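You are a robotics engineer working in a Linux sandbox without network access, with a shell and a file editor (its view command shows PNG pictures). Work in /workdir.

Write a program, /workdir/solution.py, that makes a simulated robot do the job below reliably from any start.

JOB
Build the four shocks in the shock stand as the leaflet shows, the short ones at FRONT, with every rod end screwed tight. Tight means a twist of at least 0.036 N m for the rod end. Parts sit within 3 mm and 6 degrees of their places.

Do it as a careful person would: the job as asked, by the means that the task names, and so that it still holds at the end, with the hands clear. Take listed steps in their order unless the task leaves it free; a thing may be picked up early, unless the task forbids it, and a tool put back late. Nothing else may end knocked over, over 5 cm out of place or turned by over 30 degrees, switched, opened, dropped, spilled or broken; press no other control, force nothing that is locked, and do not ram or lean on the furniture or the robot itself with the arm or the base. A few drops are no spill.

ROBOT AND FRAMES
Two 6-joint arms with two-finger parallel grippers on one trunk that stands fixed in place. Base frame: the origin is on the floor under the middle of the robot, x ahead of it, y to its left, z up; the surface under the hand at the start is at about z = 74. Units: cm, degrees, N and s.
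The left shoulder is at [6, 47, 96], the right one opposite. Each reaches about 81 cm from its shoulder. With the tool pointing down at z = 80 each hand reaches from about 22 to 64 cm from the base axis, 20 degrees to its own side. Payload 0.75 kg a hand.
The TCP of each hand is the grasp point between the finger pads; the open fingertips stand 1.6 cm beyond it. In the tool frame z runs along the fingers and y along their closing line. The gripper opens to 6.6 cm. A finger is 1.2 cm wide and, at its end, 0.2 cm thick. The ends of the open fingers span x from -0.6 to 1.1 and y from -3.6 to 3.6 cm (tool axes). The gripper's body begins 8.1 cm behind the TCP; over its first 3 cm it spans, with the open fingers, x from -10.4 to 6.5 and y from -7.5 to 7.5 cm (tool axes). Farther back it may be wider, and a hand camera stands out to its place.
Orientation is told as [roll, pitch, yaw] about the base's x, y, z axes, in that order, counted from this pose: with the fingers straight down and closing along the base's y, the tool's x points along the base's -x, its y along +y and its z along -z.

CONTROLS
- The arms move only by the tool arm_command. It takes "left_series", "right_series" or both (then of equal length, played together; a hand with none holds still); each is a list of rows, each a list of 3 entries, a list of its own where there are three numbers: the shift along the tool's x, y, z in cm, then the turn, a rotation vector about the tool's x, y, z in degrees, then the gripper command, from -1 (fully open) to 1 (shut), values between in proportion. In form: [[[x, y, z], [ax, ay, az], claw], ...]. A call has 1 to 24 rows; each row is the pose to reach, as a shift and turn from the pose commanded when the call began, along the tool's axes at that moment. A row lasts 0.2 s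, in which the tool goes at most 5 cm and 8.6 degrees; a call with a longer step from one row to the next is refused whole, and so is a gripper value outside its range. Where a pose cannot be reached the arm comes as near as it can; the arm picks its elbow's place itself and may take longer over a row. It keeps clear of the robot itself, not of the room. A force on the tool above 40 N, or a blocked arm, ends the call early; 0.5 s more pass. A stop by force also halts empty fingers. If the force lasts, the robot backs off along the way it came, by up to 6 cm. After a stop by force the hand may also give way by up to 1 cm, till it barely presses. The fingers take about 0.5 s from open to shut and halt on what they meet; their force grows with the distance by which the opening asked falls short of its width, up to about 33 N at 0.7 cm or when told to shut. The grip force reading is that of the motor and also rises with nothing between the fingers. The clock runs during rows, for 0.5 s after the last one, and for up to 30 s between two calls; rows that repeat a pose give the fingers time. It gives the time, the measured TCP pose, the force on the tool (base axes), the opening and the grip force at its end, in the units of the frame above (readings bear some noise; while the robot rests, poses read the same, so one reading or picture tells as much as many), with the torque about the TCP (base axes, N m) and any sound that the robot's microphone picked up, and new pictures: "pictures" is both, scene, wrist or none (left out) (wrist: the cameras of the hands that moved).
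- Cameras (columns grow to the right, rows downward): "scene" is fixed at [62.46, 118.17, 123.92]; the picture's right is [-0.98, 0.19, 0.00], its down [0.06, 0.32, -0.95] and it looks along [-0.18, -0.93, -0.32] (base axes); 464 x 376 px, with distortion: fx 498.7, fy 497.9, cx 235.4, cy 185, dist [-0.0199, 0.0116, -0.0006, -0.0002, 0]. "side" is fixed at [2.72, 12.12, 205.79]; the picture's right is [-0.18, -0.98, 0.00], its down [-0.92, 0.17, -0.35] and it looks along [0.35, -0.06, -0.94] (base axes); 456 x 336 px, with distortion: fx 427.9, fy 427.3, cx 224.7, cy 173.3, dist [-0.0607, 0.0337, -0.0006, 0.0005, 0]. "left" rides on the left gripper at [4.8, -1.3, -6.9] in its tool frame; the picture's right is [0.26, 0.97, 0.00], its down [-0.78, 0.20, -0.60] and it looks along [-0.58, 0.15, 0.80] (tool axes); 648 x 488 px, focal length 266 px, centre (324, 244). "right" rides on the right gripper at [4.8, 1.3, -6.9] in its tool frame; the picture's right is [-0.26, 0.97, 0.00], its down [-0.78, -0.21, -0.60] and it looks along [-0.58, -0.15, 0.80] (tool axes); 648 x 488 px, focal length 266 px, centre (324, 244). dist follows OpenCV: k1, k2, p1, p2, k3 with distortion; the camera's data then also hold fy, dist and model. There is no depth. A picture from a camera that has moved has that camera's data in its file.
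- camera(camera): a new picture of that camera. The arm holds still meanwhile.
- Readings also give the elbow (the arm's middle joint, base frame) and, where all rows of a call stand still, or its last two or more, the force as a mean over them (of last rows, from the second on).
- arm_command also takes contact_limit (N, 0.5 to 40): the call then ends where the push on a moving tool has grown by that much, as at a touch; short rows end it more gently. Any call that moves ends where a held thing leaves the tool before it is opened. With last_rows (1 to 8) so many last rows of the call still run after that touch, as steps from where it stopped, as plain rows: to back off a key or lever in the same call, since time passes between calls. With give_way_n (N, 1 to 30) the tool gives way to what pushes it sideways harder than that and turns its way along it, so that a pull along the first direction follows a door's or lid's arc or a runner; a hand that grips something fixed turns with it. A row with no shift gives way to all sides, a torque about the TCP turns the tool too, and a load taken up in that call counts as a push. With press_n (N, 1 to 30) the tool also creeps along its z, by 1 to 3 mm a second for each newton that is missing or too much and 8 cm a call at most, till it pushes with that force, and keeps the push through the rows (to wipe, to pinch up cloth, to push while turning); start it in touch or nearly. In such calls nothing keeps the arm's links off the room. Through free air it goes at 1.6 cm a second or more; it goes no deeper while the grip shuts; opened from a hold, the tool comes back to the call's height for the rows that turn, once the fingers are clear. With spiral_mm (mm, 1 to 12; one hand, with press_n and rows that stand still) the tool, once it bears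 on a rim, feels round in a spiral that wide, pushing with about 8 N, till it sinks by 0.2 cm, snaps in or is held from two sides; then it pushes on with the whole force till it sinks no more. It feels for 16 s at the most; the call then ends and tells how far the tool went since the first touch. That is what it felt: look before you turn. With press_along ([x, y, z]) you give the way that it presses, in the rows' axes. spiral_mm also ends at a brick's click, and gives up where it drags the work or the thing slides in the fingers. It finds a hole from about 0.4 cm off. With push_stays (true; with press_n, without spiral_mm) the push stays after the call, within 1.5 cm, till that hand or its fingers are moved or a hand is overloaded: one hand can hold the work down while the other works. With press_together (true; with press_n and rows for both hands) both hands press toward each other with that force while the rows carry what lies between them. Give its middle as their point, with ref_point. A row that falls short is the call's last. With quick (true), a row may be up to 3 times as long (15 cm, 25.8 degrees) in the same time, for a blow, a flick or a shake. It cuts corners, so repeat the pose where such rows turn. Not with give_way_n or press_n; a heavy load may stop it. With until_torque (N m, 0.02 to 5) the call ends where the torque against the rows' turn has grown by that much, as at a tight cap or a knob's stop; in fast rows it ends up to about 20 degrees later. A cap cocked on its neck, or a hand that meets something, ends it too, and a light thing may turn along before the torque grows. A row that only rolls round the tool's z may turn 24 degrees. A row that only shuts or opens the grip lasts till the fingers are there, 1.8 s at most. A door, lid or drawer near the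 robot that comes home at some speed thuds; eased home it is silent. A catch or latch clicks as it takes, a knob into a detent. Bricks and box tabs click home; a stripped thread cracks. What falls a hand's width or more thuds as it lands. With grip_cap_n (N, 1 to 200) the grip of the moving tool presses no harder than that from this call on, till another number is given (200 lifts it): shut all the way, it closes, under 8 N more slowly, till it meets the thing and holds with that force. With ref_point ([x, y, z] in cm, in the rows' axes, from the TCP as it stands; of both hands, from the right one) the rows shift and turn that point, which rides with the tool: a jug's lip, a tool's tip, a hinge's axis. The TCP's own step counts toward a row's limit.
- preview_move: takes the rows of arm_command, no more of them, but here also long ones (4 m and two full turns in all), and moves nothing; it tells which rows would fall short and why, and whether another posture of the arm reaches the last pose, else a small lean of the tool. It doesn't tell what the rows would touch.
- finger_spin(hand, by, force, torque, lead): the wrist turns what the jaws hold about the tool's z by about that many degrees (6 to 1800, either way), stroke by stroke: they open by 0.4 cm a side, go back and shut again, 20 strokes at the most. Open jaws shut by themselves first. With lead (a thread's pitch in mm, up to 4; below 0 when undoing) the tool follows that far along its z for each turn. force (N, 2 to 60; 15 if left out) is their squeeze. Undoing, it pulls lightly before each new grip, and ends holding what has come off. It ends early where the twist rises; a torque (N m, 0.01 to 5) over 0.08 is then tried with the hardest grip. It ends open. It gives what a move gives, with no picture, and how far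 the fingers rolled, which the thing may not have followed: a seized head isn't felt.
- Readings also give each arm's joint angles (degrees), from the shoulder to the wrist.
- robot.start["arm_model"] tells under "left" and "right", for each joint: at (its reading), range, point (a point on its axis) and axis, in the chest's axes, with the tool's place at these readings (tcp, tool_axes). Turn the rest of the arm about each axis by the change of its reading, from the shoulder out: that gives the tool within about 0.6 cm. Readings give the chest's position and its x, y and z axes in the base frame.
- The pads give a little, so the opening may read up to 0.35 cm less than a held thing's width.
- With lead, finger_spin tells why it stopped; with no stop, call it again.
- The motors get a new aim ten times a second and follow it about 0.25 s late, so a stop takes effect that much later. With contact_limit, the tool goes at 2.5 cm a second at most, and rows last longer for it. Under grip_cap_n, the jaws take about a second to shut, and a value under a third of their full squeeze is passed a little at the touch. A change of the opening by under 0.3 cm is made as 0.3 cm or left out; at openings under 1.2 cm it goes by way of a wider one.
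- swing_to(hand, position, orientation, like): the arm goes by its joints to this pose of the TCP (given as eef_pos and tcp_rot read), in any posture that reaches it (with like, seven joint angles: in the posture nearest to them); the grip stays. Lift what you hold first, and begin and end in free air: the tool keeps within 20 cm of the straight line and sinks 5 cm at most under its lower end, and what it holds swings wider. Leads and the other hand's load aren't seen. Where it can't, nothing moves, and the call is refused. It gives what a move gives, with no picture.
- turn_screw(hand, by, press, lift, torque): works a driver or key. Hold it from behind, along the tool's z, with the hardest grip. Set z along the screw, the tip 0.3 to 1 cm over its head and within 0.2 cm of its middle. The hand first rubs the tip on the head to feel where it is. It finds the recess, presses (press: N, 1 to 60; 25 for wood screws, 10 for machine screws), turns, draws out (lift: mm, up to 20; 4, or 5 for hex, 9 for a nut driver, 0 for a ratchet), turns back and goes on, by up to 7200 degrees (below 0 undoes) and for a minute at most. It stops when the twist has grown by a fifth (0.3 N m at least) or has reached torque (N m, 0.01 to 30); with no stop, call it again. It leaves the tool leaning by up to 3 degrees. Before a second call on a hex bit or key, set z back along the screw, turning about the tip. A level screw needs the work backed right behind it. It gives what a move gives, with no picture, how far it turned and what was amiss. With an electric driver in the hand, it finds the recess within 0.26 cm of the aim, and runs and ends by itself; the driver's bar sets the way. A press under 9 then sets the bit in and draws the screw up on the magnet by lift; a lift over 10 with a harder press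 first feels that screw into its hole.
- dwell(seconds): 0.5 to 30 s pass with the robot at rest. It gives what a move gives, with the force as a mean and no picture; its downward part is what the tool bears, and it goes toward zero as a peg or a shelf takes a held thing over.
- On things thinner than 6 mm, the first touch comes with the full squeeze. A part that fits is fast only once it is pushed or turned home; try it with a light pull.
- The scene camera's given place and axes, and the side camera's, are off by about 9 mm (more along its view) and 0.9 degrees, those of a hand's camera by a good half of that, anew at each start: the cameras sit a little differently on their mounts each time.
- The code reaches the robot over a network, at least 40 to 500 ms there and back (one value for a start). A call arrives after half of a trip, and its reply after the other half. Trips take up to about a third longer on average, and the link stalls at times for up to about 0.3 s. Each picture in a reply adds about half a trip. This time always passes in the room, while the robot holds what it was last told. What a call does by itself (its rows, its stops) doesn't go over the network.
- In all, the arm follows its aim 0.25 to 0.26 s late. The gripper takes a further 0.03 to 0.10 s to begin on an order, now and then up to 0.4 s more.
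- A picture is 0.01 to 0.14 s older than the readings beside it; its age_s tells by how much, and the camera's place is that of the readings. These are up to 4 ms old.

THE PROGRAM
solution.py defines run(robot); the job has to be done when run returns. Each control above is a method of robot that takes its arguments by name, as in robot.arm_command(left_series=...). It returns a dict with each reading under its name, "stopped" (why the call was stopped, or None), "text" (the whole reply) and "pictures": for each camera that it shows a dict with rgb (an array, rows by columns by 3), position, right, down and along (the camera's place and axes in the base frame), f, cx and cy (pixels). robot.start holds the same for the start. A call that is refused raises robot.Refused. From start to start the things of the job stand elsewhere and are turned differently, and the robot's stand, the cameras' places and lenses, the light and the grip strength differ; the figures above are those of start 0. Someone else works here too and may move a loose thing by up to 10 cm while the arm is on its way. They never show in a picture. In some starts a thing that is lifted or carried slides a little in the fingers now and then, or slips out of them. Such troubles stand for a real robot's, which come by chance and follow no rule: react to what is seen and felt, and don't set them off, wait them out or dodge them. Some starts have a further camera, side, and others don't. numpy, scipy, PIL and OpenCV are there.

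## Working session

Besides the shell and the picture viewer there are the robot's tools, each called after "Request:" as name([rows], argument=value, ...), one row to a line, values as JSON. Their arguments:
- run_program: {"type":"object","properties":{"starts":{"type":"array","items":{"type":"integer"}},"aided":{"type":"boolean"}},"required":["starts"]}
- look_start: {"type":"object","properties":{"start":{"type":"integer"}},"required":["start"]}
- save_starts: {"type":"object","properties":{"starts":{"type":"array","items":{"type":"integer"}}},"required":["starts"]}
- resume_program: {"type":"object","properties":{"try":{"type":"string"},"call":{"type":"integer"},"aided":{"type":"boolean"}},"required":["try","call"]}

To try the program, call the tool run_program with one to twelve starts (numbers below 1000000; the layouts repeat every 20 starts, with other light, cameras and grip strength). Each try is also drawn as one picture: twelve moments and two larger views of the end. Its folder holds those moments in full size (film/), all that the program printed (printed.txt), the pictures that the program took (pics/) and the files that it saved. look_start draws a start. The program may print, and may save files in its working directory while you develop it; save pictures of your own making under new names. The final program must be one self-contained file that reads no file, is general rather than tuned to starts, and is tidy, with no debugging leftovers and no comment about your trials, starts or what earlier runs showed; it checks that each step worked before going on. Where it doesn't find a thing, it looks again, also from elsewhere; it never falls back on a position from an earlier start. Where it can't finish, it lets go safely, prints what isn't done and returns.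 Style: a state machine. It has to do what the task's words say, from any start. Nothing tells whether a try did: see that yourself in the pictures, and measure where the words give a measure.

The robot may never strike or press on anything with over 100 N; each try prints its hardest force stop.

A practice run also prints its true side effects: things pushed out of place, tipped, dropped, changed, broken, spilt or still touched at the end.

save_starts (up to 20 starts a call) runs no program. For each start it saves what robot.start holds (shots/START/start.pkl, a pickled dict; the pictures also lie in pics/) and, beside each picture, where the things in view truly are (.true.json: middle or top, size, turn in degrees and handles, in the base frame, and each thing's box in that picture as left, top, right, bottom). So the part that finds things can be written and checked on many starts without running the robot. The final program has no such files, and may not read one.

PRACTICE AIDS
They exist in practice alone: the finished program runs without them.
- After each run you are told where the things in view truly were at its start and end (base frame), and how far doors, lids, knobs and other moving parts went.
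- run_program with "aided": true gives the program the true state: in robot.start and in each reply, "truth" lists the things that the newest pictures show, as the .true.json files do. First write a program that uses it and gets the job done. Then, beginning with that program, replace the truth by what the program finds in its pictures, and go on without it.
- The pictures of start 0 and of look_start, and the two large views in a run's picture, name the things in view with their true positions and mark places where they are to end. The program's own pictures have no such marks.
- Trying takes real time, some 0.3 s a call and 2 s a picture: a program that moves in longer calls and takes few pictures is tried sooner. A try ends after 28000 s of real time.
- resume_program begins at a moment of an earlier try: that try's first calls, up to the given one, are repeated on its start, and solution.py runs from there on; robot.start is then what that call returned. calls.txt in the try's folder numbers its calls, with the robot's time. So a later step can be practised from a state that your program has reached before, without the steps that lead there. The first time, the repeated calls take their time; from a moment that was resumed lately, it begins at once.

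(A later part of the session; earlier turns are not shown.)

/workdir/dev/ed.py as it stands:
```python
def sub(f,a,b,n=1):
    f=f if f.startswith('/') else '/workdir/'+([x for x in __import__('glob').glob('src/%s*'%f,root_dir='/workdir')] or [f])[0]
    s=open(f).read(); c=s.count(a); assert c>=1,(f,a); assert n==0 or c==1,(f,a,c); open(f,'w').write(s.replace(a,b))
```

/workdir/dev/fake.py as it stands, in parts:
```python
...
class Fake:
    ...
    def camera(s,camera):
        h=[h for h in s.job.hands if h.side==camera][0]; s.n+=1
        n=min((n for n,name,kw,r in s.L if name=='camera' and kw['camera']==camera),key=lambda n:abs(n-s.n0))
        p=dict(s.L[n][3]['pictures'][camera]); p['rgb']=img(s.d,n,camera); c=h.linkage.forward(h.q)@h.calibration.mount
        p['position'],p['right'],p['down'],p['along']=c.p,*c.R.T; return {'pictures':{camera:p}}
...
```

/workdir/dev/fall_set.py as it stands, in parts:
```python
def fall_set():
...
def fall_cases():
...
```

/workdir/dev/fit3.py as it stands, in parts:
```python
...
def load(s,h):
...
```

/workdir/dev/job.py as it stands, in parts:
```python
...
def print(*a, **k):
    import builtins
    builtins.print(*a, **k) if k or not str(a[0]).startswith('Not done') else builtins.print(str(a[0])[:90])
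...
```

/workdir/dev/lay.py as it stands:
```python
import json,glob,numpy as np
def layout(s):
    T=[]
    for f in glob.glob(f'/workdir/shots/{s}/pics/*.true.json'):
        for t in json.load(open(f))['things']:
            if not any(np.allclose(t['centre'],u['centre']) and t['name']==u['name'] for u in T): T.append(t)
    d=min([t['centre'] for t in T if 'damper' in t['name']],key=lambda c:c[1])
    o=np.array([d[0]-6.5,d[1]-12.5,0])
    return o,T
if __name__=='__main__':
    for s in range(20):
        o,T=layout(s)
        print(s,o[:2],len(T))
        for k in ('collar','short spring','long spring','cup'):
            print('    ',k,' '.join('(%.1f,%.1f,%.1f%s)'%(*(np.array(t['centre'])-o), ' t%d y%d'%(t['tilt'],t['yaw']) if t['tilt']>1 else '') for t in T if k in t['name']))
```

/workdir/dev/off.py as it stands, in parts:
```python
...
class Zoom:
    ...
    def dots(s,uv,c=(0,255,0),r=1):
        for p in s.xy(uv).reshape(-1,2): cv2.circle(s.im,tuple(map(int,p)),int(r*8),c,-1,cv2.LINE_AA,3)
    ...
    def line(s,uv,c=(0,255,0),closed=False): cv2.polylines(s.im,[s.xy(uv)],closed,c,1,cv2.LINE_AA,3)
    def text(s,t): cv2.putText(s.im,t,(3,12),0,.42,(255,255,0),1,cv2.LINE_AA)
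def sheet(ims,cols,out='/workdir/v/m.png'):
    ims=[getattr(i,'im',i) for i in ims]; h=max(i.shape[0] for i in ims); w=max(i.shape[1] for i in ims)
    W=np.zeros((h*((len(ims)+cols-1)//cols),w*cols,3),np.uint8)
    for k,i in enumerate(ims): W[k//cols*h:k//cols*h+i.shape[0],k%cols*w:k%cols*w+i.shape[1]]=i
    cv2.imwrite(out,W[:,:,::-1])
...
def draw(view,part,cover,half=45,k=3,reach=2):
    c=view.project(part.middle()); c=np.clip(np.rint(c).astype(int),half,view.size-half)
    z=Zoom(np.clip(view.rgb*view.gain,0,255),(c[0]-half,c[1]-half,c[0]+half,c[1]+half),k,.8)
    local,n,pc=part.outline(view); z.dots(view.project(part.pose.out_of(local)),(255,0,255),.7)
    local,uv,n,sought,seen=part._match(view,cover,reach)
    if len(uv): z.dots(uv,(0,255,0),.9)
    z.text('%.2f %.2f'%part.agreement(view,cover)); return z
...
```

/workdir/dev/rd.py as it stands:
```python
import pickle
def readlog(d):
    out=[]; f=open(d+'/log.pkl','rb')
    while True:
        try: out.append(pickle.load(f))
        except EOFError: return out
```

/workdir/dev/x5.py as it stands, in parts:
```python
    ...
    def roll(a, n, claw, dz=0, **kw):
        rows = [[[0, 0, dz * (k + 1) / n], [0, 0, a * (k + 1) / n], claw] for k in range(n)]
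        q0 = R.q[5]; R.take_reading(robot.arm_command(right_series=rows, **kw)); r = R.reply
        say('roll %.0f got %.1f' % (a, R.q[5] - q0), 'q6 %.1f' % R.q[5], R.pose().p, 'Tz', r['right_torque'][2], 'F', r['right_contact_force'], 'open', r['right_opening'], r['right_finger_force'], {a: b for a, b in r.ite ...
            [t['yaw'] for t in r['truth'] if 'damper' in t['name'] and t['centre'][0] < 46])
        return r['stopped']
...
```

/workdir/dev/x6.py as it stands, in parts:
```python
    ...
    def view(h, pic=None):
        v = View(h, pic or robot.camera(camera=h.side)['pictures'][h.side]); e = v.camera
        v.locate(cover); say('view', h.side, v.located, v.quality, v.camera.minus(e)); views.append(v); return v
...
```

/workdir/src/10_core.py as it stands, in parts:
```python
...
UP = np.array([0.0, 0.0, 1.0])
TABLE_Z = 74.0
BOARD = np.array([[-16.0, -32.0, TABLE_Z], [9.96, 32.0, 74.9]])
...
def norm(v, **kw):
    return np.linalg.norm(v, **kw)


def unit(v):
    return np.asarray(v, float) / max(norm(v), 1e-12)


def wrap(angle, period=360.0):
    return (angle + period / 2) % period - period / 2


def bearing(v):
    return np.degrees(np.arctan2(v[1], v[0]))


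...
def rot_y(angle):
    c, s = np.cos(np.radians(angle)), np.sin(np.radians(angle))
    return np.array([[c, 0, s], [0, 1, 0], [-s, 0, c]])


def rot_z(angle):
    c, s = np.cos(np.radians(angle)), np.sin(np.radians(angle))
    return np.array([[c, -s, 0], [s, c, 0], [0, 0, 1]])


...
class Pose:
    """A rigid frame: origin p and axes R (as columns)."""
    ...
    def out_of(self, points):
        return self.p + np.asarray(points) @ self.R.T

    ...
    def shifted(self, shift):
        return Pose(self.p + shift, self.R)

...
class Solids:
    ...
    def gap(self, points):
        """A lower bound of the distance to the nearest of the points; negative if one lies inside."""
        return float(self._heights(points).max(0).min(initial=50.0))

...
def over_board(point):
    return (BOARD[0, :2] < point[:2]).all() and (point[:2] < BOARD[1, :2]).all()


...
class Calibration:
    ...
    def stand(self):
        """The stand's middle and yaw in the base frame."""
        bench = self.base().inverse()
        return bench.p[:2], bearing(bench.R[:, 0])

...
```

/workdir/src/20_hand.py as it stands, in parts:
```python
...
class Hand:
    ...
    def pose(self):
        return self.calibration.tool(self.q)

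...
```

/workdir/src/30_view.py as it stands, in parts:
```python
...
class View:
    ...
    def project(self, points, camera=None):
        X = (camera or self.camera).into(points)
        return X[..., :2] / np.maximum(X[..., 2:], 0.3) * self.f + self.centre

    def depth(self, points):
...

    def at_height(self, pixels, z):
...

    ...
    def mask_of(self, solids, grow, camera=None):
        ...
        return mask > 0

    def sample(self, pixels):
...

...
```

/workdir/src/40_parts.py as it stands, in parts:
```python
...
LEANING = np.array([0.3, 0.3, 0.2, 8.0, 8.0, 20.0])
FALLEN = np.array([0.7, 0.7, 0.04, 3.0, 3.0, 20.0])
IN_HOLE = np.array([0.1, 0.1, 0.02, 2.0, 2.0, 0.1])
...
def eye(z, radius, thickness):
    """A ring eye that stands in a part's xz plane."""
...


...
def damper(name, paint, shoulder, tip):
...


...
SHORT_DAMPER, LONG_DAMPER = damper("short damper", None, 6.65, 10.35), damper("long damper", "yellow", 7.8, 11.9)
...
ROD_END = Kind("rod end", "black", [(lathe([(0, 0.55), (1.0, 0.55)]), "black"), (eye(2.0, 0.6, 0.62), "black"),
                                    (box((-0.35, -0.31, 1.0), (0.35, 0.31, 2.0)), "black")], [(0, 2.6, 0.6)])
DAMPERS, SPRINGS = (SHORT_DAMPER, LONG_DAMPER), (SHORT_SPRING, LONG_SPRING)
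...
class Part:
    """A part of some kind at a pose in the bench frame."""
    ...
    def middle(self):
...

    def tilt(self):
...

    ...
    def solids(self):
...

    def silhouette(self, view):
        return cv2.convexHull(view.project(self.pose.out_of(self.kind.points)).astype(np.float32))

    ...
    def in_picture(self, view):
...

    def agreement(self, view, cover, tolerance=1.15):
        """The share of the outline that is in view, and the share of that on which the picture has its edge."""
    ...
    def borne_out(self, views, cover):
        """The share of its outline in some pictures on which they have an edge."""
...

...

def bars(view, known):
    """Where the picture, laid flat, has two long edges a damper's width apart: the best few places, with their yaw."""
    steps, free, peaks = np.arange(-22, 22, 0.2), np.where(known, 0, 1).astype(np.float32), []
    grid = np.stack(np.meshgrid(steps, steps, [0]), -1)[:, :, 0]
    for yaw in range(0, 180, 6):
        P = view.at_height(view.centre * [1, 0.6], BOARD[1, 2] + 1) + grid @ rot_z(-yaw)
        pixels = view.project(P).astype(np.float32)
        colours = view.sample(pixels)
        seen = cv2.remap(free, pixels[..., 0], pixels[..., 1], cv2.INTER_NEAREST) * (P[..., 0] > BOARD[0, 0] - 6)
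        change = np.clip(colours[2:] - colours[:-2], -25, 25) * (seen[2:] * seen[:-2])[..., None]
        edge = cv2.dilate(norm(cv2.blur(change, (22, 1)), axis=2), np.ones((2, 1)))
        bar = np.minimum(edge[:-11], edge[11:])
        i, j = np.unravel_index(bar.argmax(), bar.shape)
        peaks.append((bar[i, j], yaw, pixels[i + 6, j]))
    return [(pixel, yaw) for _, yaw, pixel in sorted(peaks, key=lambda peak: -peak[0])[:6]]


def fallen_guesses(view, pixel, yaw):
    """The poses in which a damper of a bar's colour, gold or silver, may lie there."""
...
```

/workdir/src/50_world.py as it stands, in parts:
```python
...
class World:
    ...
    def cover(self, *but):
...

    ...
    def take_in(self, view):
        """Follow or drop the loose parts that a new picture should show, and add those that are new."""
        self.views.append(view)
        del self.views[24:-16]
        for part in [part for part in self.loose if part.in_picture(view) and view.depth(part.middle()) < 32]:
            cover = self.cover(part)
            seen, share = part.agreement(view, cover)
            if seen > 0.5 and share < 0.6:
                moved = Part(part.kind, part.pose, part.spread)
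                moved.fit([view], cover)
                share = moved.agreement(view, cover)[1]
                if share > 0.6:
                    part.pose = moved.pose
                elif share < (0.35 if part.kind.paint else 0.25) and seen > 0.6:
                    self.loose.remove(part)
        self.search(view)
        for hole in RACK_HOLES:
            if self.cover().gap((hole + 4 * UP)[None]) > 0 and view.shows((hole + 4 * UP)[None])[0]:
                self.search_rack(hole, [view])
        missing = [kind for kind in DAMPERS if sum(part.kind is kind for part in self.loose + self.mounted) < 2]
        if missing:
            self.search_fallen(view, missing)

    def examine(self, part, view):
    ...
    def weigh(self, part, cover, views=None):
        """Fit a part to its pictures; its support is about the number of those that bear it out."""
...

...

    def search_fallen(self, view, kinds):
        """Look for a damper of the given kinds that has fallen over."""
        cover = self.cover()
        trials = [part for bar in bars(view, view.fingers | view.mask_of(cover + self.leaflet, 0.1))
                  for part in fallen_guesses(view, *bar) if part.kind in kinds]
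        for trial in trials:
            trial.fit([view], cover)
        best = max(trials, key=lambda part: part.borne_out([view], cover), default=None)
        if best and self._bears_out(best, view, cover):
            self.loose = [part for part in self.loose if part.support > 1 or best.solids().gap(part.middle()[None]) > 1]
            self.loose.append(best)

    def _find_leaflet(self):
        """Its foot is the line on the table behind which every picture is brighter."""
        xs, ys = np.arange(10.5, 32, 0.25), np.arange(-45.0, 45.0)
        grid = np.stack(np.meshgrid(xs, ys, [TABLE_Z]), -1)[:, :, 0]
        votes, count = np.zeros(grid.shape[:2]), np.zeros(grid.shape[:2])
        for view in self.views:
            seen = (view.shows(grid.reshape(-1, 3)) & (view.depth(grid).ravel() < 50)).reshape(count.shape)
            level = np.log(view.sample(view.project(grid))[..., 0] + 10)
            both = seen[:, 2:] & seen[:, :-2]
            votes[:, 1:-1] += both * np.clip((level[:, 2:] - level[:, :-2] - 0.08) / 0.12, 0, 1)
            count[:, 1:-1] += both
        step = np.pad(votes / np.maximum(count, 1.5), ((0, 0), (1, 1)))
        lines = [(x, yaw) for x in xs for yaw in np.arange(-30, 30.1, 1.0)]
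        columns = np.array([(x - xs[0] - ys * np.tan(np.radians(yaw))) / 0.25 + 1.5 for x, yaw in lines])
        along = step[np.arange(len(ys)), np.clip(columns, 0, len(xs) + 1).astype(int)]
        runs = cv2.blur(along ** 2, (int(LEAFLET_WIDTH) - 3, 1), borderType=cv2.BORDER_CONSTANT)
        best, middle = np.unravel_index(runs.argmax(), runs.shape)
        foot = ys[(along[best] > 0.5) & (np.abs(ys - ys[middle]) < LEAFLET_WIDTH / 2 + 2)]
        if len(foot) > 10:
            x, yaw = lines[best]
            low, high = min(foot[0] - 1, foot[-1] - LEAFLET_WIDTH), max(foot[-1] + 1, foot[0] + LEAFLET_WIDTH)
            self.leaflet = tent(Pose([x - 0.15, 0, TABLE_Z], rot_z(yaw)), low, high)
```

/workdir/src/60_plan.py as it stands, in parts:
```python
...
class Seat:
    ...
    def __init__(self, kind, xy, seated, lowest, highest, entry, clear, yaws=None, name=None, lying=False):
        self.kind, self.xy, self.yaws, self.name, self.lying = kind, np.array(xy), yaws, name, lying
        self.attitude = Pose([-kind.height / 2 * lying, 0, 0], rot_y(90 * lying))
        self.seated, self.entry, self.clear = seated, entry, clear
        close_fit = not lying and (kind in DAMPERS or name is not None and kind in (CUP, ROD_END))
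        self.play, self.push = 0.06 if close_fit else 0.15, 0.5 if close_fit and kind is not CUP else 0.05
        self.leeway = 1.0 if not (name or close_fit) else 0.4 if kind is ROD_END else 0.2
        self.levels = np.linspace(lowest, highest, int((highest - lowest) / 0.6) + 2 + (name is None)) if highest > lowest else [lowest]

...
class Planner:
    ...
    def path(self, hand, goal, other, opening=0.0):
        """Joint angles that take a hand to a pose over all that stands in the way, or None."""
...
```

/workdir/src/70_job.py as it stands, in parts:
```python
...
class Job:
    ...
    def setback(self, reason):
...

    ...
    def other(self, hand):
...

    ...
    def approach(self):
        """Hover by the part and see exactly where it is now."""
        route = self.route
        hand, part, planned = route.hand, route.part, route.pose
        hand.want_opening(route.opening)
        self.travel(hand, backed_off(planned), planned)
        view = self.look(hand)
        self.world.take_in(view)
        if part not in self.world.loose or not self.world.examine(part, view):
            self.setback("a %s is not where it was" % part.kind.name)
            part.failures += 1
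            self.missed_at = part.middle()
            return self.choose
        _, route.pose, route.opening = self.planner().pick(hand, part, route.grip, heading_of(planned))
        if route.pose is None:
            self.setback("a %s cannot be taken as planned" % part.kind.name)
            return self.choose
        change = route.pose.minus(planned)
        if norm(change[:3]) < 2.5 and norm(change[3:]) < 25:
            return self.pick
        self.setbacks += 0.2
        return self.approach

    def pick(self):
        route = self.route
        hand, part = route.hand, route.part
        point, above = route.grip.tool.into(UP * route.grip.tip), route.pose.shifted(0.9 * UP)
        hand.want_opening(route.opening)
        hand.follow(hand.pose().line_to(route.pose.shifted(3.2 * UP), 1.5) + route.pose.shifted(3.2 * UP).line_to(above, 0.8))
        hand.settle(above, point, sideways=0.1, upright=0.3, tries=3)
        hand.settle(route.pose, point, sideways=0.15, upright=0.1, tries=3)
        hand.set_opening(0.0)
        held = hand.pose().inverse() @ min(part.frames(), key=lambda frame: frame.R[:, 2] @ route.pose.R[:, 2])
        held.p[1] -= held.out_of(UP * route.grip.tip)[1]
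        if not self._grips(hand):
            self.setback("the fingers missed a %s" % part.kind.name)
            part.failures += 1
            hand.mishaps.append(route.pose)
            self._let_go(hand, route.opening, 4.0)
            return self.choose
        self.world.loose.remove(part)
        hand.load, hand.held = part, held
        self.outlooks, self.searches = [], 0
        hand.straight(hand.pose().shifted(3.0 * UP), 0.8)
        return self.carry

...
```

View /workdir/v/m.png

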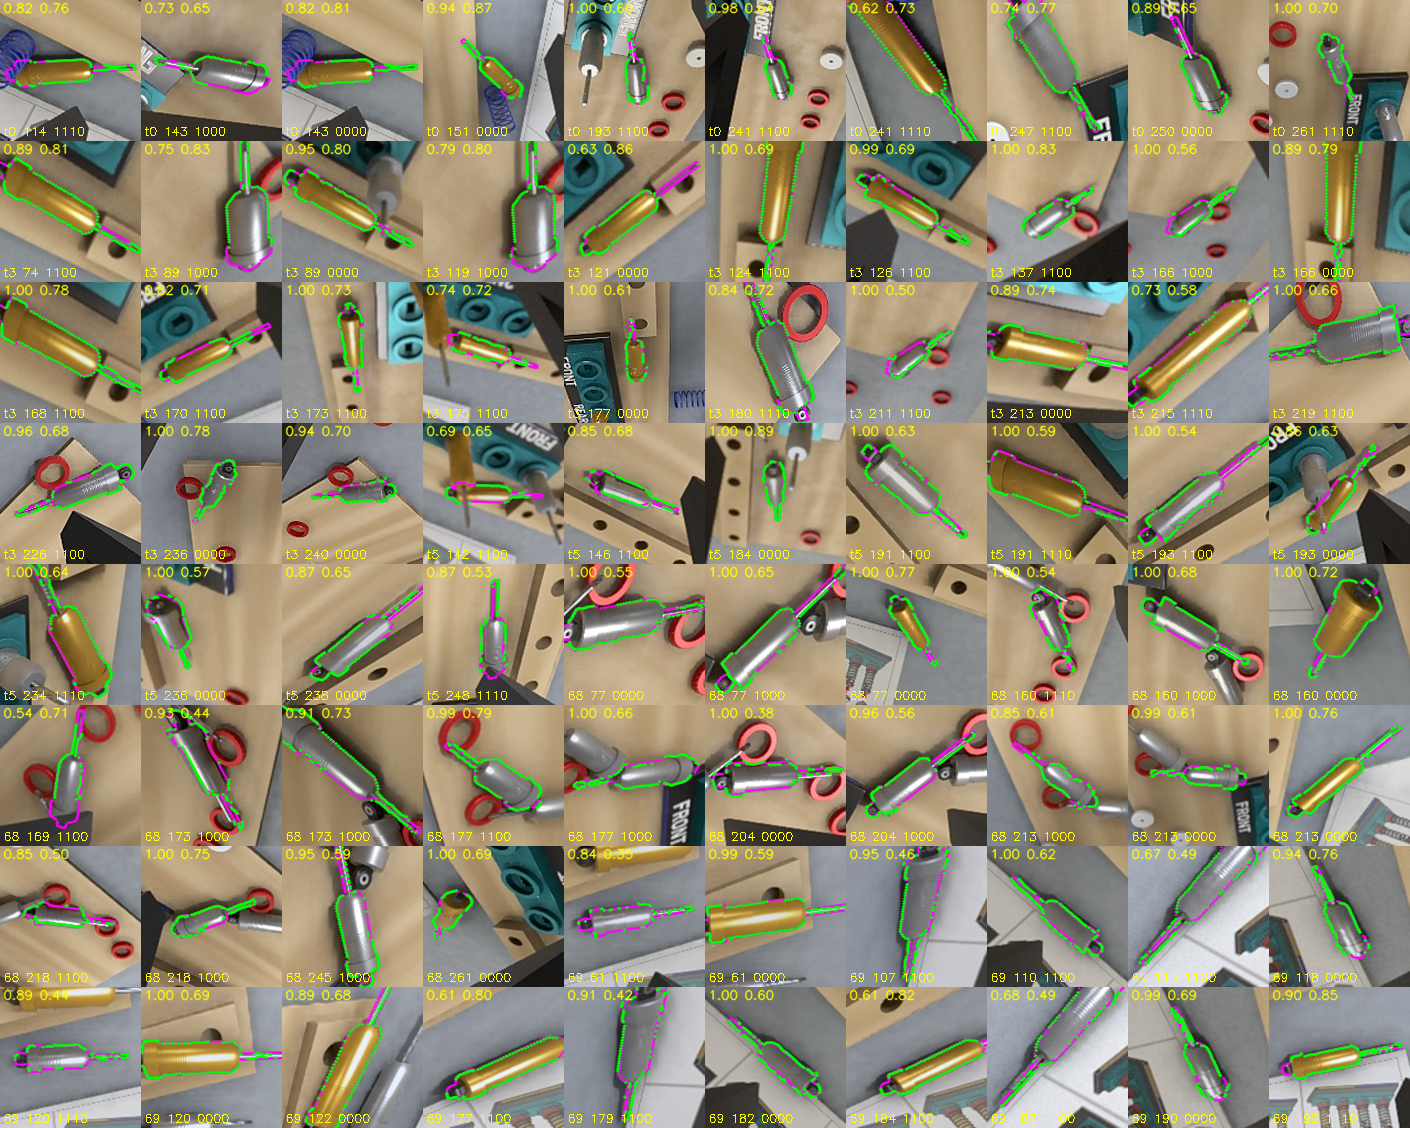

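```bash
cd /workdir && cat > dev/t_fall2.py <<'E'
exec(open('/workdir/dev/off.py').read()); exec(open('/workdir/dev/fall_set.py').read())
from scipy.optimize import minimize
def maps(view, known, yaw):
    steps = np.arange(-22, 22, 0.2); free = np.where(known, 0, 1).astype(np.float32)
    grid = np.stack(np.meshgrid(steps, steps, [0]), -1)[:, :, 0]
    P = view.at_height(view.centre * [1, 0.6], BOARD[1, 2] + 1) + grid @ rot_z(-yaw)
    side = np.cross(rot_z(yaw)[:, 0], P - view.camera.p)
    pixels = view.project(P).astype(np.float32)
    aside = (view.project(P + side / norm(side, axis=2, keepdims=True)) - pixels).astype(np.float32)
    seen = cv2.remap(free, pixels[..., 0], pixels[..., 1], cv2.INTER_NEAREST) * (P[..., 0] > BOARD[0, 0] - 9)
    c = {o: view.sample(pixels + o * aside) for o in (-1.2, -0.8, -0.4, -0.1, 0.1, 0.4, 0.8, 1.2)}
    def run(x, n): return cv2.blur(x * (seen[..., None] if x.ndim == 3 else seen), (n, 1))
    def d(a, b, n): return norm(run(np.clip(c[a] - c[b], -20, 20), n), axis=2)
    edges = d(-0.8, -1.2, 19), d(0.8, 1.2, 19)
    rods = d(-0.1, -0.4, 15), d(0.1, 0.4, 15)
    body = (c[-0.8] + c[-0.4] + c[0.4] + c[0.8]) / 4
    blue = body[..., 2] / (body[..., 0] + 1)
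    dark = np.clip((70 - np.minimum(c[-0.4].max(2), c[0.4].max(2))) / 30, 0, 1)
    return P, dict(bar=np.minimum(*edges), edge=np.maximum(*edges), rod=np.minimum(*rods), rod2=np.maximum(*rods),
        gold=run(np.clip((0.55 - blue) / 0.2, 0, 1), 19), silver=run(np.clip(np.minimum(blue - 0.65, 1.45 - blue) / 0.2, 0, 1), 19), dark=run(dark, 3), seen=run(seen, 19))
NAMES = ['bar','edge','rod','rod2','paint','eye','bar@rod','edge@rod','rod@body','paint@rod','dark@body','bar@behind','paint@behind','dark@rod','seen']
def feats(M, kind, way):
    sh = kind.bulk[2][1]; mid = (2.3 + sh - 0.55) / 2; paint = 'gold' if kind.paint else 'silver'
    def at(name, z): return np.roll(M[name], -way * int(round((z - mid) / 0.2)), 1)
    r = (sh + kind.height) / 2
    return np.stack([M['bar'], M['edge'], at('rod', r), at('rod2', r), 30*M[paint], 30*at('dark', 0.7), at('bar', r), at('edge', r), M['rod'], 30*at(paint, r), 30*M['dark'], at('bar', -1), 30*at(paint, -1), 30*at('dark', r), 30*M['seen']], -1) / 30, mid
if __name__ == '__main__':
    C = fall_cases(); rng = np.random.default_rng(0); data = []
    w0 = np.array([1, .3, .7, .2, .7, .3, -.5, 0, 0, -.3, 0, -.3, -.2, 0, 0])
    for d, n, v, w, parts in C:
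        known = v.fingers | v.mask_of(w.cover() + w.leaflet, 0.1)
        out = {k: ([], [], []) for k in DAMPERS}
        for yaw in range(0, 180, 6):
            P, M = maps(v, known, yaw)
            for kind, way in product(DAMPERS, (1, -1)):
                F, mid = feats(M, kind, way); s = (F @ w0).astype(np.float32)
                peak = (s >= cv2.dilate(s, np.ones((5, 5)))); idx = np.argwhere(peak); idx = idx[np.argsort(-s[peak])[:12]]
                lab = np.zeros(P.shape[:2], int)
                for k, p in enumerate(parts):
                    if p.kind is kind and p.tilt() > 60:
                        body = v.at_height(v.project(p.pose.out_of(mid * UP)), 75.9); tip = v.at_height(v.project(p.pose.out_of((mid + 3) * UP)), 75.9)
                        e = (P - body) @ rot_z(bearing(tip - body)); dy = abs(wrap(bearing(tip - body) - yaw - 180 * (way < 0)))
                        lab[(norm(e, axis=2) < 1.5) & (dy < 20) & (lab == 0)] = -1
                        if not p.visible: lab[(norm(e, axis=2) < 3) & (dy < 20)] = -1
                        elif dy < 6.5:
                            ok = (abs(e[..., 0]) < .7) & (abs(e[..., 1]) < .3); lab[ok] = k + 1; idx = np.vstack([idx, np.argwhere(ok)])
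                out[kind][0].append(F[idx[:, 0], idx[:, 1]]); out[kind][1].append(lab[idx[:, 0], idx[:, 1]])
        for kind in DAMPERS: data.append((d, n, kind is LONG_DAMPER, np.vstack(out[kind][0]), np.concatenate(out[kind][1])))
    pickle.dump(data, open('/workdir/v/fall_feat.pkl', 'wb')); print(len(C))
E
time python3 dev/t_fall2.py
cat > dev/t_fall3.py <<'E'
import pickle, numpy as np
from scipy.optimize import minimize
from scipy.special import logsumexp
np.set_printoptions(precision=2,suppress=True,linewidth=200)
NAMES = ['bar','edge','rod','rod2','paint','eye','bar@rod','edge@rod','rod@body','paint@rod','dark@body','bar@behind','paint@behind','dark@rod','seen']
D=pickle.load(open('/workdir/v/fall_feat.pkl','rb'))
G=[(g,F[L==k],F[L==0]) for d,n,g,F,L in D for k in set(L) if k>0]
def rep(w):
    r=np.array([(g,((N@w)>(Pp@w).max()).sum(),(Pp@w).max()) for g,Pp,N in G])
    neg=np.array([(g,(F[L==0]@w).max()) for d,n,g,F,L in D if not (L!=0).any()])
    for g in (0,1): k=r[r[:,0]==g]; print(g,len(k),'rank0 %.2f <3 %.2f <10 %.2f'%tuple((k[:,1]<t).mean() for t in (1,3,10)),'pos',np.percentile(k[:,2],[5,25,50]),'neg',np.percentile(neg[neg[:,0]==g,1],[50,90,99]))
def fit(use):
    def full(x): w=np.zeros(len(NAMES)); w[use]=x; return w
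    def f(x):
        w=full(x); return sum(np.logaddexp(0,logsumexp(N@w)-logsumexp(Pp@w)) for g,Pp,N in G)+.03*x@x
    r=minimize(f,np.zeros(len(use))); w=full(r.x); print('loss %.1f'%r.fun,{NAMES[k]:round(w[k],1) for k in use}); rep(w); return w
rep(np.array([1, .3, .7, .2, .7, .3, -.5, 0, 0, -.3, 0, -.3, -.2, 0, 0]))
fit(list(range(15))); fit([0,1,2,3,4,5,6,9,12]); fit([0,1,2,4,5,9,12]);  fit([0,2,4,5,9,12]); fit([0,1,2,4,9,12]); fit([0,2,4,9])
E
python3 dev/t_fall3.py
```

```text
376
0 79 rank0 0.46 <3 0.61 <10 0.80 pos [1.61 1.92 2.16] neg [1.84 2.35 2.54]
1 53 rank0 0.58 <3 0.72 <10 0.85 pos [1.26 2.03 2.23] neg [1.66 2.03 2.25]
loss 36.3 {'bar': np.float64(-0.5), 'edge': np.float64(2.7), 'rod': np.float64(-9.5), 'rod2': np.float64(6.1), 'paint': np.float64(7.4), 'eye': np.float64(1.9), 'bar@rod': np.float64(7.1), 'edge@rod': np.float64(-1.2), 'rod@body': np.float64(5.3), 'paint@rod': np.float64(-1.7), 'dark@body': np.float64(-3.6), 'bar@behind': np.float64(2.9), 'paint@behind': np.float64(0.2), 'dark@rod': np.float64(-0.9), 'seen': np.float64(-8.5)}
0 79 rank0 0.85 <3 0.97 <10 1.00 pos [ 6.06  8.92 10.15] neg [ 6.67  8.69 11.58]
1 53 rank0 0.89 <3 0.96 <10 0.98 pos [4.58 8.26 9.6 ] neg [2.27 4.59 7.01]
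loss 85.4 {'bar': np.float64(1.2), 'edge': np.float64(1.8), 'rod': np.float64(-9.0), 'rod2': np.float64(6.5), 'paint': np.float64(8.2), 'eye': np.float64(3.0), 'bar@rod': np.float64(3.9), 'paint@rod': np.float64(-1.9), 'paint@behind': np.float64(-0.0)}
0 79 rank0 0.65 <3 0.90 <10 0.97 pos [13.46 14.54 16.48] neg [14.7  17.15 19.07]
1 53 rank0 0.70 <3 0.83 <10 0.92 pos [ 7.49 14.16 14.85] neg [ 9.38 11.86 13.35]
loss 122.8 {'bar': np.float64(2.1), 'edge': np.float64(2.9), 'rod': np.float64(4.7), 'paint': np.float64(8.3), 'eye': np.float64(2.9), 'paint@rod': np.float64(-1.9), 'paint@behind': np.float64(-0.5)}
0 79 rank0 0.56 <3 0.72 <10 0.84 pos [13.05 14.93 16.39] neg [14.59 16.7  18.25]
1 53 rank0 0.77 <3 0.85 <10 0.91 pos [ 7.27 15.14 16.34] neg [ 9.35 11.38 13.22]
loss 128.5 {'bar': np.float64(4.8), 'rod': np.float64(4.7), 'paint': np.float64(8.4), 'eye': np.float64(2.9), 'paint@rod': np.float64(-1.6), 'paint@behind': np.float64(-0.4)}
0 79 rank0 0.59 <3 0.73 <10 0.82 pos [12.72 14.18 15.74] neg [13.74 15.86 17.94]
1 53 rank0 0.75 <3 0.83 <10 0.89 pos [ 6.49 14.45 15.77] neg [ 8.26 10.34 12.13]
loss 152.2 {'bar': np.float64(3.0), 'edge': np.float64(3.2), 'rod': np.float64(3.7), 'paint': np.float64(8.5), 'paint@rod': np.float64(-2.0), 'paint@behind': np.float64(-0.1)}
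0 79 rank0 0.47 <3 0.70 <10 0.84 pos [12.74 14.6  15.36] neg [14.23 16.07 18.04]
1 53 rank0 0.47 <3 0.62 <10 0.85 pos [ 6.03 14.18 14.85] neg [ 8.31 10.18 13.04]
loss 159.7 {'bar': np.float64(5.7), 'rod': np.float64(3.8), 'paint': np.float64(8.8), 'paint@rod': np.float64(-1.7)}
0 79 rank0 0.43 <3 0.66 <10 0.81 pos [12.6  13.86 14.83] neg [13.1  15.58 17.8 ]
1 53 rank0 0.45 <3 0.66 <10 0.85 pos [ 5.21 13.66 14.32] neg [ 7.32  9.43 12.26]
real	8m2.770s
user	7m27.103s
sys	0m30.238s
```

```bash
cd /workdir && cp -r src old/src_020 && python3 - <<'E'
exec(open('dev/ed.py').read())
s=open('src/40_parts.py').read()
i=s.index('def bars(view, known):')
s=s[:i]+'''def fallen_guesses(kind, view, known):
    """The poses in which a lying damper best matches a picture: a black eye, a bar of gold or silver, then a rod."""
    free, shoulder, peaks = np.where(known, 0, 1).astype(np.float32), kind.bulk[2][1], []
    grid = np.stack(np.meshgrid(np.arange(-24, 20, 0.4), np.arange(-22, 22, 0.2), [0]), -1)[:, :, 0]
    for yaw in range(0, 360, 8):
        P = view.at_height(view.centre * [1, 0.6], BOARD[1, 2] + 1) + grid @ rot_z(-yaw)
        pixels, side = view.project(P).astype(np.float32), np.cross(rot_z(yaw)[:, 0], P - view.camera.p)
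        aside = (view.project(P + side / norm(side, axis=2, keepdims=True)) - pixels).astype(np.float32)
        seen = cv2.remap(free, pixels[..., 0], pixels[..., 1], cv2.INTER_NEAREST) * (P[..., 0] > BOARD[0, 0] - 12)
        # Colours on both sides of the axis: on the rod, beside the rod, on the body, beside the body.
        lines = [[view.sample(pixels + way * off * aside) for off in (0.1, 0.4, 0.8, 1.2)] for way in (-1, 1)]

        def mean(values, low, high):
            """For a foot at each point, the mean of the values between two places along the damper."""
            smooth = cv2.blur(np.atleast_3d(values) * seen[..., None], (int((high - low) / 0.4), 1))
            return np.roll(smooth, -int((low + high) / 0.8 + 0.5), 1)

        body = [norm(mean(np.clip(line[2] - line[3], -20, 20), 2.3, shoulder - 0.5), axis=2) for line in lines]
        rod = [norm(mean(np.clip(line[0] - line[1], -20, 20), shoulder + 0.3, kind.height), axis=2) for line in lines]
        red, _, blue = cv2.split(sum(line[1] + line[2] for line in lines) + 4)
        metal = np.clip((0.55 - blue / red if kind.paint else 0.4 - np.abs(blue / red - 1.05)) / 0.2, 0, 1)
        dark = np.clip((70 - np.minimum(*[line[1].max(2) for line in lines])) / 30, 0, 1)
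        score = (0.1 * np.add(*body) + 0.16 * np.minimum(*rod) + 3 * mean(dark, 0.2, 1.1) - 4 * mean(dark, 2.3, shoulder)
                 + 8 * mean(metal, 2.3, shoulder) - 2 * mean(metal, shoulder + 0.3, kind.height))
        best = np.unravel_index(score.argmax(), score.shape)
        peaks.append((score[best], rot_z(yaw) @ rot_y(91), P[best]))
    for _, R, foot in sorted(peaks, key=lambda peak: -peak[0])[:10]:
        for ground in {BOARD[1, 2] if over_board(foot + z * R[:, 2]) else TABLE_Z for z in (1.5, shoulder)}:
            yield Part(kind, Pose(view.at_height(view.project(foot + 4 * R[:, 2]), ground + 1.1) - 4 * R[:, 2], R), FALLEN)
'''
open('src/40_parts.py','w').write(s)
E
cat > dev/t_fall.py <<'E'
exec(open('/workdir/dev/off.py').read()); exec(open('/workdir/dev/fall_set.py').read())
C=fall_cases(); out=[]; t0=time.time(); part=int(sys.argv[1])
for i,(d,n,v,w,parts) in enumerate(C):
    if i%2!=part: continue
    cover=w.cover(); known=v.fingers|v.mask_of(cover+w.leaflet,0.1)
    for kind in DAMPERS:
        vis=[p for p in parts if p.visible and p.kind is kind]
        if not vis and i%5: continue
        G=list(fallen_guesses(kind,v,known))
        out.append((i,kind.name,[(g.pose.p,g.pose.R) for g in G]))
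pickle.dump(out,open('/workdir/v/fall_g%d.pkl'%part,'wb')); print(len(out),time.time()-t0)
E
(OMP_NUM_THREADS=1 python3 dev/t_fall.py 0 & OMP_NUM_THREADS=1 python3 dev/t_fall.py 1; wait)
cat > dev/t_fall4.py <<'E'
exec(open('/workdir/dev/off.py').read()); exec(open('/workdir/dev/fall_set.py').read())
C=fall_cases(); st=[]; ims=[]; neg=[]; nim=[]
def same(g,p,v):
    a=v.project(g.pose.out_of([[0,0,1],[0,0,9]])); b=v.project(p.pose.out_of([[0,0,1],[0,0,9]]))
    return g.kind is p.kind and norm(a-b,axis=1).max()*v.depth(p.middle())/v.f<.9
for i,name,G in sum((pickle.load(open('/workdir/v/fall_g%d.pkl'%k,'rb')) for k in (0,1)),[]):
    d,n,v,w,parts=C[i]; kind=[k for k in DAMPERS if k.name==name][0]; cover=w.cover()
    G=[Part(kind,Pose(*g),FALLEN) for g in G]; vis=[p for p in parts if p.visible and p.kind is kind]
    prop=any(same(g,p,v) for g in G for p in vis)
    for g in G: g.fit([v],cover); g.a=g.agreement(v,cover); g.b=g.borne_out([v],cover)
    G=[g for g in G if g.a[0]>.45]
    if not G:
        if vis: st.append((kind is LONG_DAMPER,prop,0,0,0,0,0))
        continue
    best=max(G,key=lambda g:g.b); ok=any(same(best,p,v) for p in vis)
    if vis:
        st.append((kind is LONG_DAMPER,prop,any(same(g,p,v) for g in G for p in vis),ok,ok and best.a[1]>.45,ok and best.a[1]>.5,ok and best.a[1]>.6))
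        if not ok: ims.append(draw(v,best,cover,64,1.1))
    if not any(norm(v.project(best.middle())-v.project(p.middle()))*v.depth(p.middle())/v.f<2.5 for p in parts):
        neg.append((kind is LONG_DAMPER,best.a[1])); nim.append((best.a[1],draw(v,best,cover,64,1.1)))
st=np.array(st); neg=np.array(neg)
for g in (0,1): print('long' if g else 'short',(st[:,0]==g).sum(),st[st[:,0]==g,1:].mean(0),'neg',(neg[:,0]==g).sum(),np.percentile(neg[neg[:,0]==g,1],[50,75,90,97,100]))
sheet(ims[:40]+[z for a,z in sorted(nim,key=lambda x:-x[0])[:30]],10); print(len(ims))
E
time python3 dev/t_fall4.py
```

```text
128 59.85956430435181
134 64.35640168190002
short 76 [0.78 0.84 0.68 0.64 0.62 0.37] neg 64 [0.45 0.52 0.57 0.67 0.7 ]
long 57 [0.75 0.84 0.82 0.77 0.75 0.75] neg 58 [0.35 0.38 0.44 0.51 0.68]
34
real	0m25.283s
user	0m24.963s
sys	0m0.496s
```

View /workdir/v/m.png

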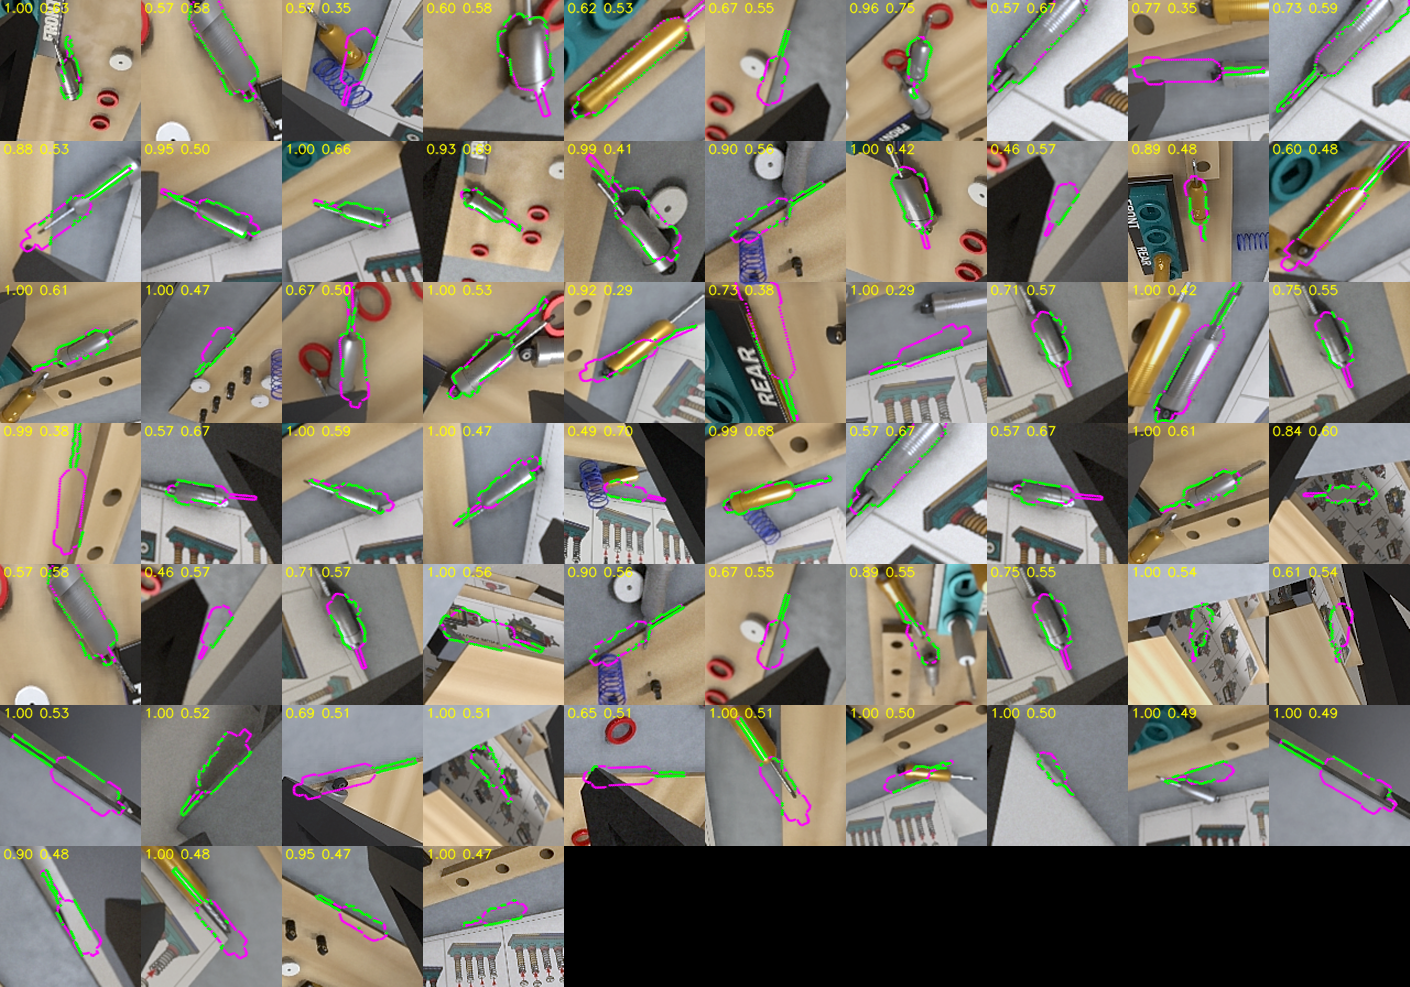

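```bash
cd /workdir && python3 - <<'E'
exec(open('dev/ed.py').read())
s=open('src/50_world.py').read()
i=s.index('    def search_fallen(self, view, kinds):'); j=s.index('    def _find_leaflet(self):')
s=s[:i]+'''    def search_fallen(self, view, kind):
        """Keep the best supported poses for those dampers of a kind that are neither in the rack nor in the stand."""
        fallen = [part for part in self.loose if part.kind is kind and part.spread is FALLEN]
        wanted = 2 + len(fallen) - sum(part.kind is kind for part in self.loose + self.mounted)
        if wanted < 1:
            return
        cover = self.cover(*fallen, *[part for part in self.loose if part.support < 0.8])
        trials = list(fallen_guesses(kind, view, view.fingers | view.mask_of(cover + self.leaflet, 0.1)))
        for trial in trials:
            trial.fit([view], cover)
        trials = sorted(trials, key=lambda trial: -trial.borne_out([view], cover) * trial.agreement(view, cover)[0] ** 0.5)
        # Propped up on something, it is nearer to the camera.
        trials = [Part(kind, trial.pose.shifted(rise * unit(view.camera.p - trial.middle())), FALLEN)
                  for trial in trials[:3] for rise in (0.0, 0.8, 1.6)]
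        for trial in trials + [part for part in fallen if part.in_picture(view)]:
            self.weigh(trial, cover, [recent for recent in self.views[-10:] if recent.depth(trial.middle()) < 38] or [view])
        kept = []
        for part in sorted(fallen + trials, key=lambda part: -part.support):
            if part.support > 0.4 and len(kept) < wanted and not any(part.clashes(other) for other in kept):
                same = next((old for old in fallen if old.clashes(part)), part)
                same.pose, same.support = part.pose, part.support
                kept.append(same)
        self.loose = kept + [part for part in self.loose if part not in fallen and (part.support > 1 or not any(map(part.clashes, kept)))]

'''+s[j:]
open('src/50_world.py','w').write(s)
sub('50','''        missing = [kind for kind in DAMPERS if sum(part.kind is kind for part in self.loose + self.mounted) < 2]
        if missing:
            self.search_fallen(view, missing)
''','''        for kind in DAMPERS:
            self.search_fallen(view, kind)

    def distrust(self, part):
        """Count a failure against a part. One that few pictures bore out is forgotten, to be found anew if it is there."""
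        part.failures += 1
        self.loose = [other for other in self.loose if other is not part or part.failures < part.support]
''')
sub('40','''    def silhouette(self, view):''','''    def clashes(self, other):
        return other.solids().gap(self.pose.out_of(np.outer([0.25, 0.4, 0.55], self.kind.height * UP))) < 0.4

    def silhouette(self, view):''')
sub('40','FALLEN = np.array([0.7, 0.7, 0.04, 3.0, 3.0, 20.0])','FALLEN = np.array([0.7, 0.7, 0.15, 3.0, 3.0, 20.0])')
sub('70','''            self.setback("a %s is not where it was" % part.kind.name)
            part.failures += 1
''','''            self.setback("a %s is not where it was" % part.kind.name)
            self.world.distrust(part)
''')
sub('70','''            self.setback("the fingers missed a %s" % part.kind.name)
            part.failures += 1
''','''            self.setback("the fingers missed a %s" % part.kind.name)
            self.world.distrust(part)
''')
sub('60','self.leeway = 1.0 if not (name or close_fit) else 0.4 if kind is ROD_END else 0.2','self.leeway = 1.0 if not (name or close_fit) else 0.4 if kind in DAMPERS + (ROD_END,) else 0.2')
E
cat > dev/t_fall5.py <<'E'
exec(open('/workdir/dev/off.py').read()); exec(open('/workdir/dev/fall_set.py').read())
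C=fall_cases(); last=None; part=int(sys.argv[1]); runs=sorted({c[0] for c in C}); ims=[]; CACHE='/workdir/v/fg%d.pkl'%part
cache=pickle.load(open(CACHE,'rb')) if os.path.exists(CACHE) else {}
_fg=fallen_guesses
def fallen_guesses(kind,view,known):
    key=(view.key,kind.name)
    if key not in cache: cache[key]=[(g.pose.p,g.pose.R) for g in _fg(kind,view,known)]
    return [Part(kind,Pose(*g),FALLEN) for g in cache[key]]
for d,n,v,w,parts in C:
    if runs.index(d)%2!=part: continue
    sig=(d,[tuple(np.round(p.middle())) for p in parts]); v.key=(d,n)
    if sig!=last:
        views=[]; fallen=[]; last=sig; k=0
        print('\n'+d,n,[(p.kind.name[0],p.middle().round(1).tolist(),round(p.tilt())) for p in parts],end=': ')
    k+=1
    if k>14: continue
    views.append(v); w.views=views; w.loose=[p for p in w.loose if not (p.kind in DAMPERS and p.tilt()>30)]
    for kind in DAMPERS:
        need=sum(p.kind is kind for p in parts); have=sum(p.kind is kind for p in w.loose)
        w.mounted+=[Part(kind,Pose([0,0,0],np.eye(3)))]*max(0,2-need-have)
        for p in [p for p in w.loose if p.kind is kind][2-need:]: w.loose.remove(p)
    w.loose+=fallen
    for kind in DAMPERS: w.search_fallen(v,kind)
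    fallen=[p for p in w.loose if p.spread is FALLEN]; t=''
    for f in fallen:
        e=min(max(norm(f.pose.out_of(z*UP)-p.pose.out_of(z*UP)) for z in (1,9)) for p in parts if p.kind is f.kind)
        t+=('+' if e<.7 else '~' if e<2 else 'X')+'%.1f'%f.support
        if e>.7 and f.in_picture(v): z=draw(v,f,w.cover(f),64,1.1); cv2.putText(z.im,'%s %d e%.1f'%(d[-2:],n,e),(3,135),0,.4,(255,255,0),1); ims.append(z)
    print('%d'%sum(p.visible for p in parts)+t,end=' ')
pickle.dump(cache,open(CACHE,'wb')); sheet(ims[:50],10,'/workdir/v/m%d.png'%part)
E
time (OMP_NUM_THREADS=1 python3 dev/t_fall5.py 0 > v/o0.txt 2>&1 & OMP_NUM_THREADS=1 python3 dev/t_fall5.py 1 > v/o1.txt 2>&1; wait); cat v/o0.txt v/o1.txt
```

```text
017_start0 59 []: 0 0 
017_start0 114 [('l', [12.0, -8.0, 75.1], 91)]: 1+0.4 
017_start0 143 [('s', [-5.4, 12.0, 76.1], 90), ('l', [12.0, -8.0, 75.1], 91)]: 2+0.5 1+1.1 0+1.2 0+1.4 2+2.0+1.1 1+2.0+1.7 0+2.0+1.6 0+2.0+1.6 0+2.0+1.6 1+2.0+2.2 0+1.5+2.0 0+1.5+2.0 0+0.8+1.7 1+0.6+2.2 
017_start3 59 [('l', [5.6, 8.2, 76.4], 85)]: 1+0.5 
017_start3 74 [('s', [-13.0, 28.7, 76.0], 93), ('l', [5.6, 8.2, 76.5], 85)]: 1+0.5 2+1.1 
017_start3 119 [('s', [-13.0, 28.7, 76.0], 93), ('s', [-25.4, 5.5, 5.6], 0), ('l', [5.6, 8.2, 76.5], 85)]: 2+0.5 1+1.0 1+1.7 1+2.1 0+2.1 0+2.2 0+2.2 1+2.2 1+2.2 0+2.2 0+2.2 0+0.9 0+0.9 0 
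020_start68 61 [('s', [-11.1, 18.6, 76.0], 0), ('l', [15.4, 11.3, 75.1], 92)]: 1+0.5 
020_start68 77 [('s', [-11.3, 18.9, 76.0], 92), ('s', [-7.4, 13.4, 76.2], 91), ('l', [15.4, 11.3, 75.1], 92)]: 3 0 3+0.7~0.4 1+1.4+0.7~0.4 0+1.4+0.7~0.4 0+1.9+0.8~0.4 1+1.9+0.9+0.8 0+2.5+1.0+0.8 2+2.5+1.5+0.9 0+2.5+1.4+0.9 2+2.5+1.5+1.2 0+2.0+1.1+1.1 0+2.0+1.1+1.1 0+1.2+0.9+0.8 
020_start71 62 []: 0 
020_start71 77 [('s', [-5.6, 16.7, 75.9], 94)]: 0 
020_start71 161 [('s', [13.1, -0.2, 75.2], 91), ('s', [-5.6, 16.7, 75.9], 94)]: 1 1 1+0.5 1+0.5 0+0.5 1+1.0 0+1.3 0+1.3 0+1.4 0+1.4 0+1.2 0+1.2 0+0.9 0+0.9 
020_start71 293 [('s', [-5.6, 16.7, 75.9], 94)]: 0 1 0 0 0 1+0.9 0+1.1 0+1.0 0+1.0 0+1.2 
017_start19 66 [('l', [11.1, 7.1, 75.1], 102)]: 0 
017_start19 100 [('l', [11.1, 7.1, 75.1], 102), ('l', [-3.5, 15.4, 76.0], 92)]: 0X0.5 0X1.0X0.7 
017_start19 117 [('l', [11.1, 7.1, 75.1], 102), ('l', [-5.9, 15.5, 76.1], 91)]: 0X0.4 0X0.9X0.8 0X1.2X1.0 0X1.2X0.9 
017_start5 59 []: 0 0 
017_start5 87 [('s', [1.7, 19.4, 76.0], 93), ('l', [5.8, 6.7, 76.0], 92)]: 1+0.5 1+1.0 1+1.4 1+1.6 1+2.1 1+2.1~0.5 0+2.1 0+2.1 0+2.1 0+2.1 2+2.1+0.9 1+1.7+1.1 0+1.1+1.0 0+1.0+1.2 
020_start69 61 [('s', [13.2, 26.2, 75.2], 92), ('l', [7.3, 28.9, 77.5], 93)]: 2 
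020_start69 105 [('s', [17.7, 4.9, 75.0], 93), ('s', [13.2, 26.2, 75.2], 92), ('l', [7.3, 28.9, 77.5], 93)]: 0 1 1+0.5X0.4 0+0.5X0.4 1+0.5~0.4 1+0.8 2X0.4+0.8+0.4 2X0.4+0.9~0.7 
020_start69 177 [('s', [17.7, 4.9, 75.0], 93), ('l', [17.0, 27.4, 75.1], 92)]: 1 1 1+0.6+0.5 1+1.0+0.5 1+1.0+0.5 1+1.0+0.9 1+1.6+0.8 1+2.0+0.9 0+2.1+0.8 0+2.1+0.8 0+1.8+0.7 0+1.7~0.6 0+1.5 0+1.5 
020_start72 64 []: 0 0 
020_start72 192 [('s', [-18.4, -9.7, 75.2], 91)]: 0 0 0 0 0 0 0 0 0 0 0 1 0 1 
real	1m37.138s
user	2m50.056s
sys	0m2.496s
```

```bash
cd /workdir && python3 - <<'E'
exec(open('/workdir/dev/off.py').read()); exec(open('/workdir/dev/fall_set.py').read())
C=fall_cases(); ims=[]
for d,n,v,w,parts in C:
    if d=='020_start72' and parts and n<270:
        c=np.array([-18.4,-9.7,75.2]); z=Zoom(v.rgb,(0,0,648,488),.42,.8); z.dots(v.project(c[None]),(0,255,0),4); z.text('%d %.0f'%(n,v.depth(c))); ims.append(z)
a=cv2.imread('/workdir/v/m1.png')[:,:,::-1]
sheet(ims[:20],5); b=cv2.imread('/workdir/v/m.png')[:,:,::-1]
sheet([b,a[:420]],1)
E
```

```text
(no output)
```

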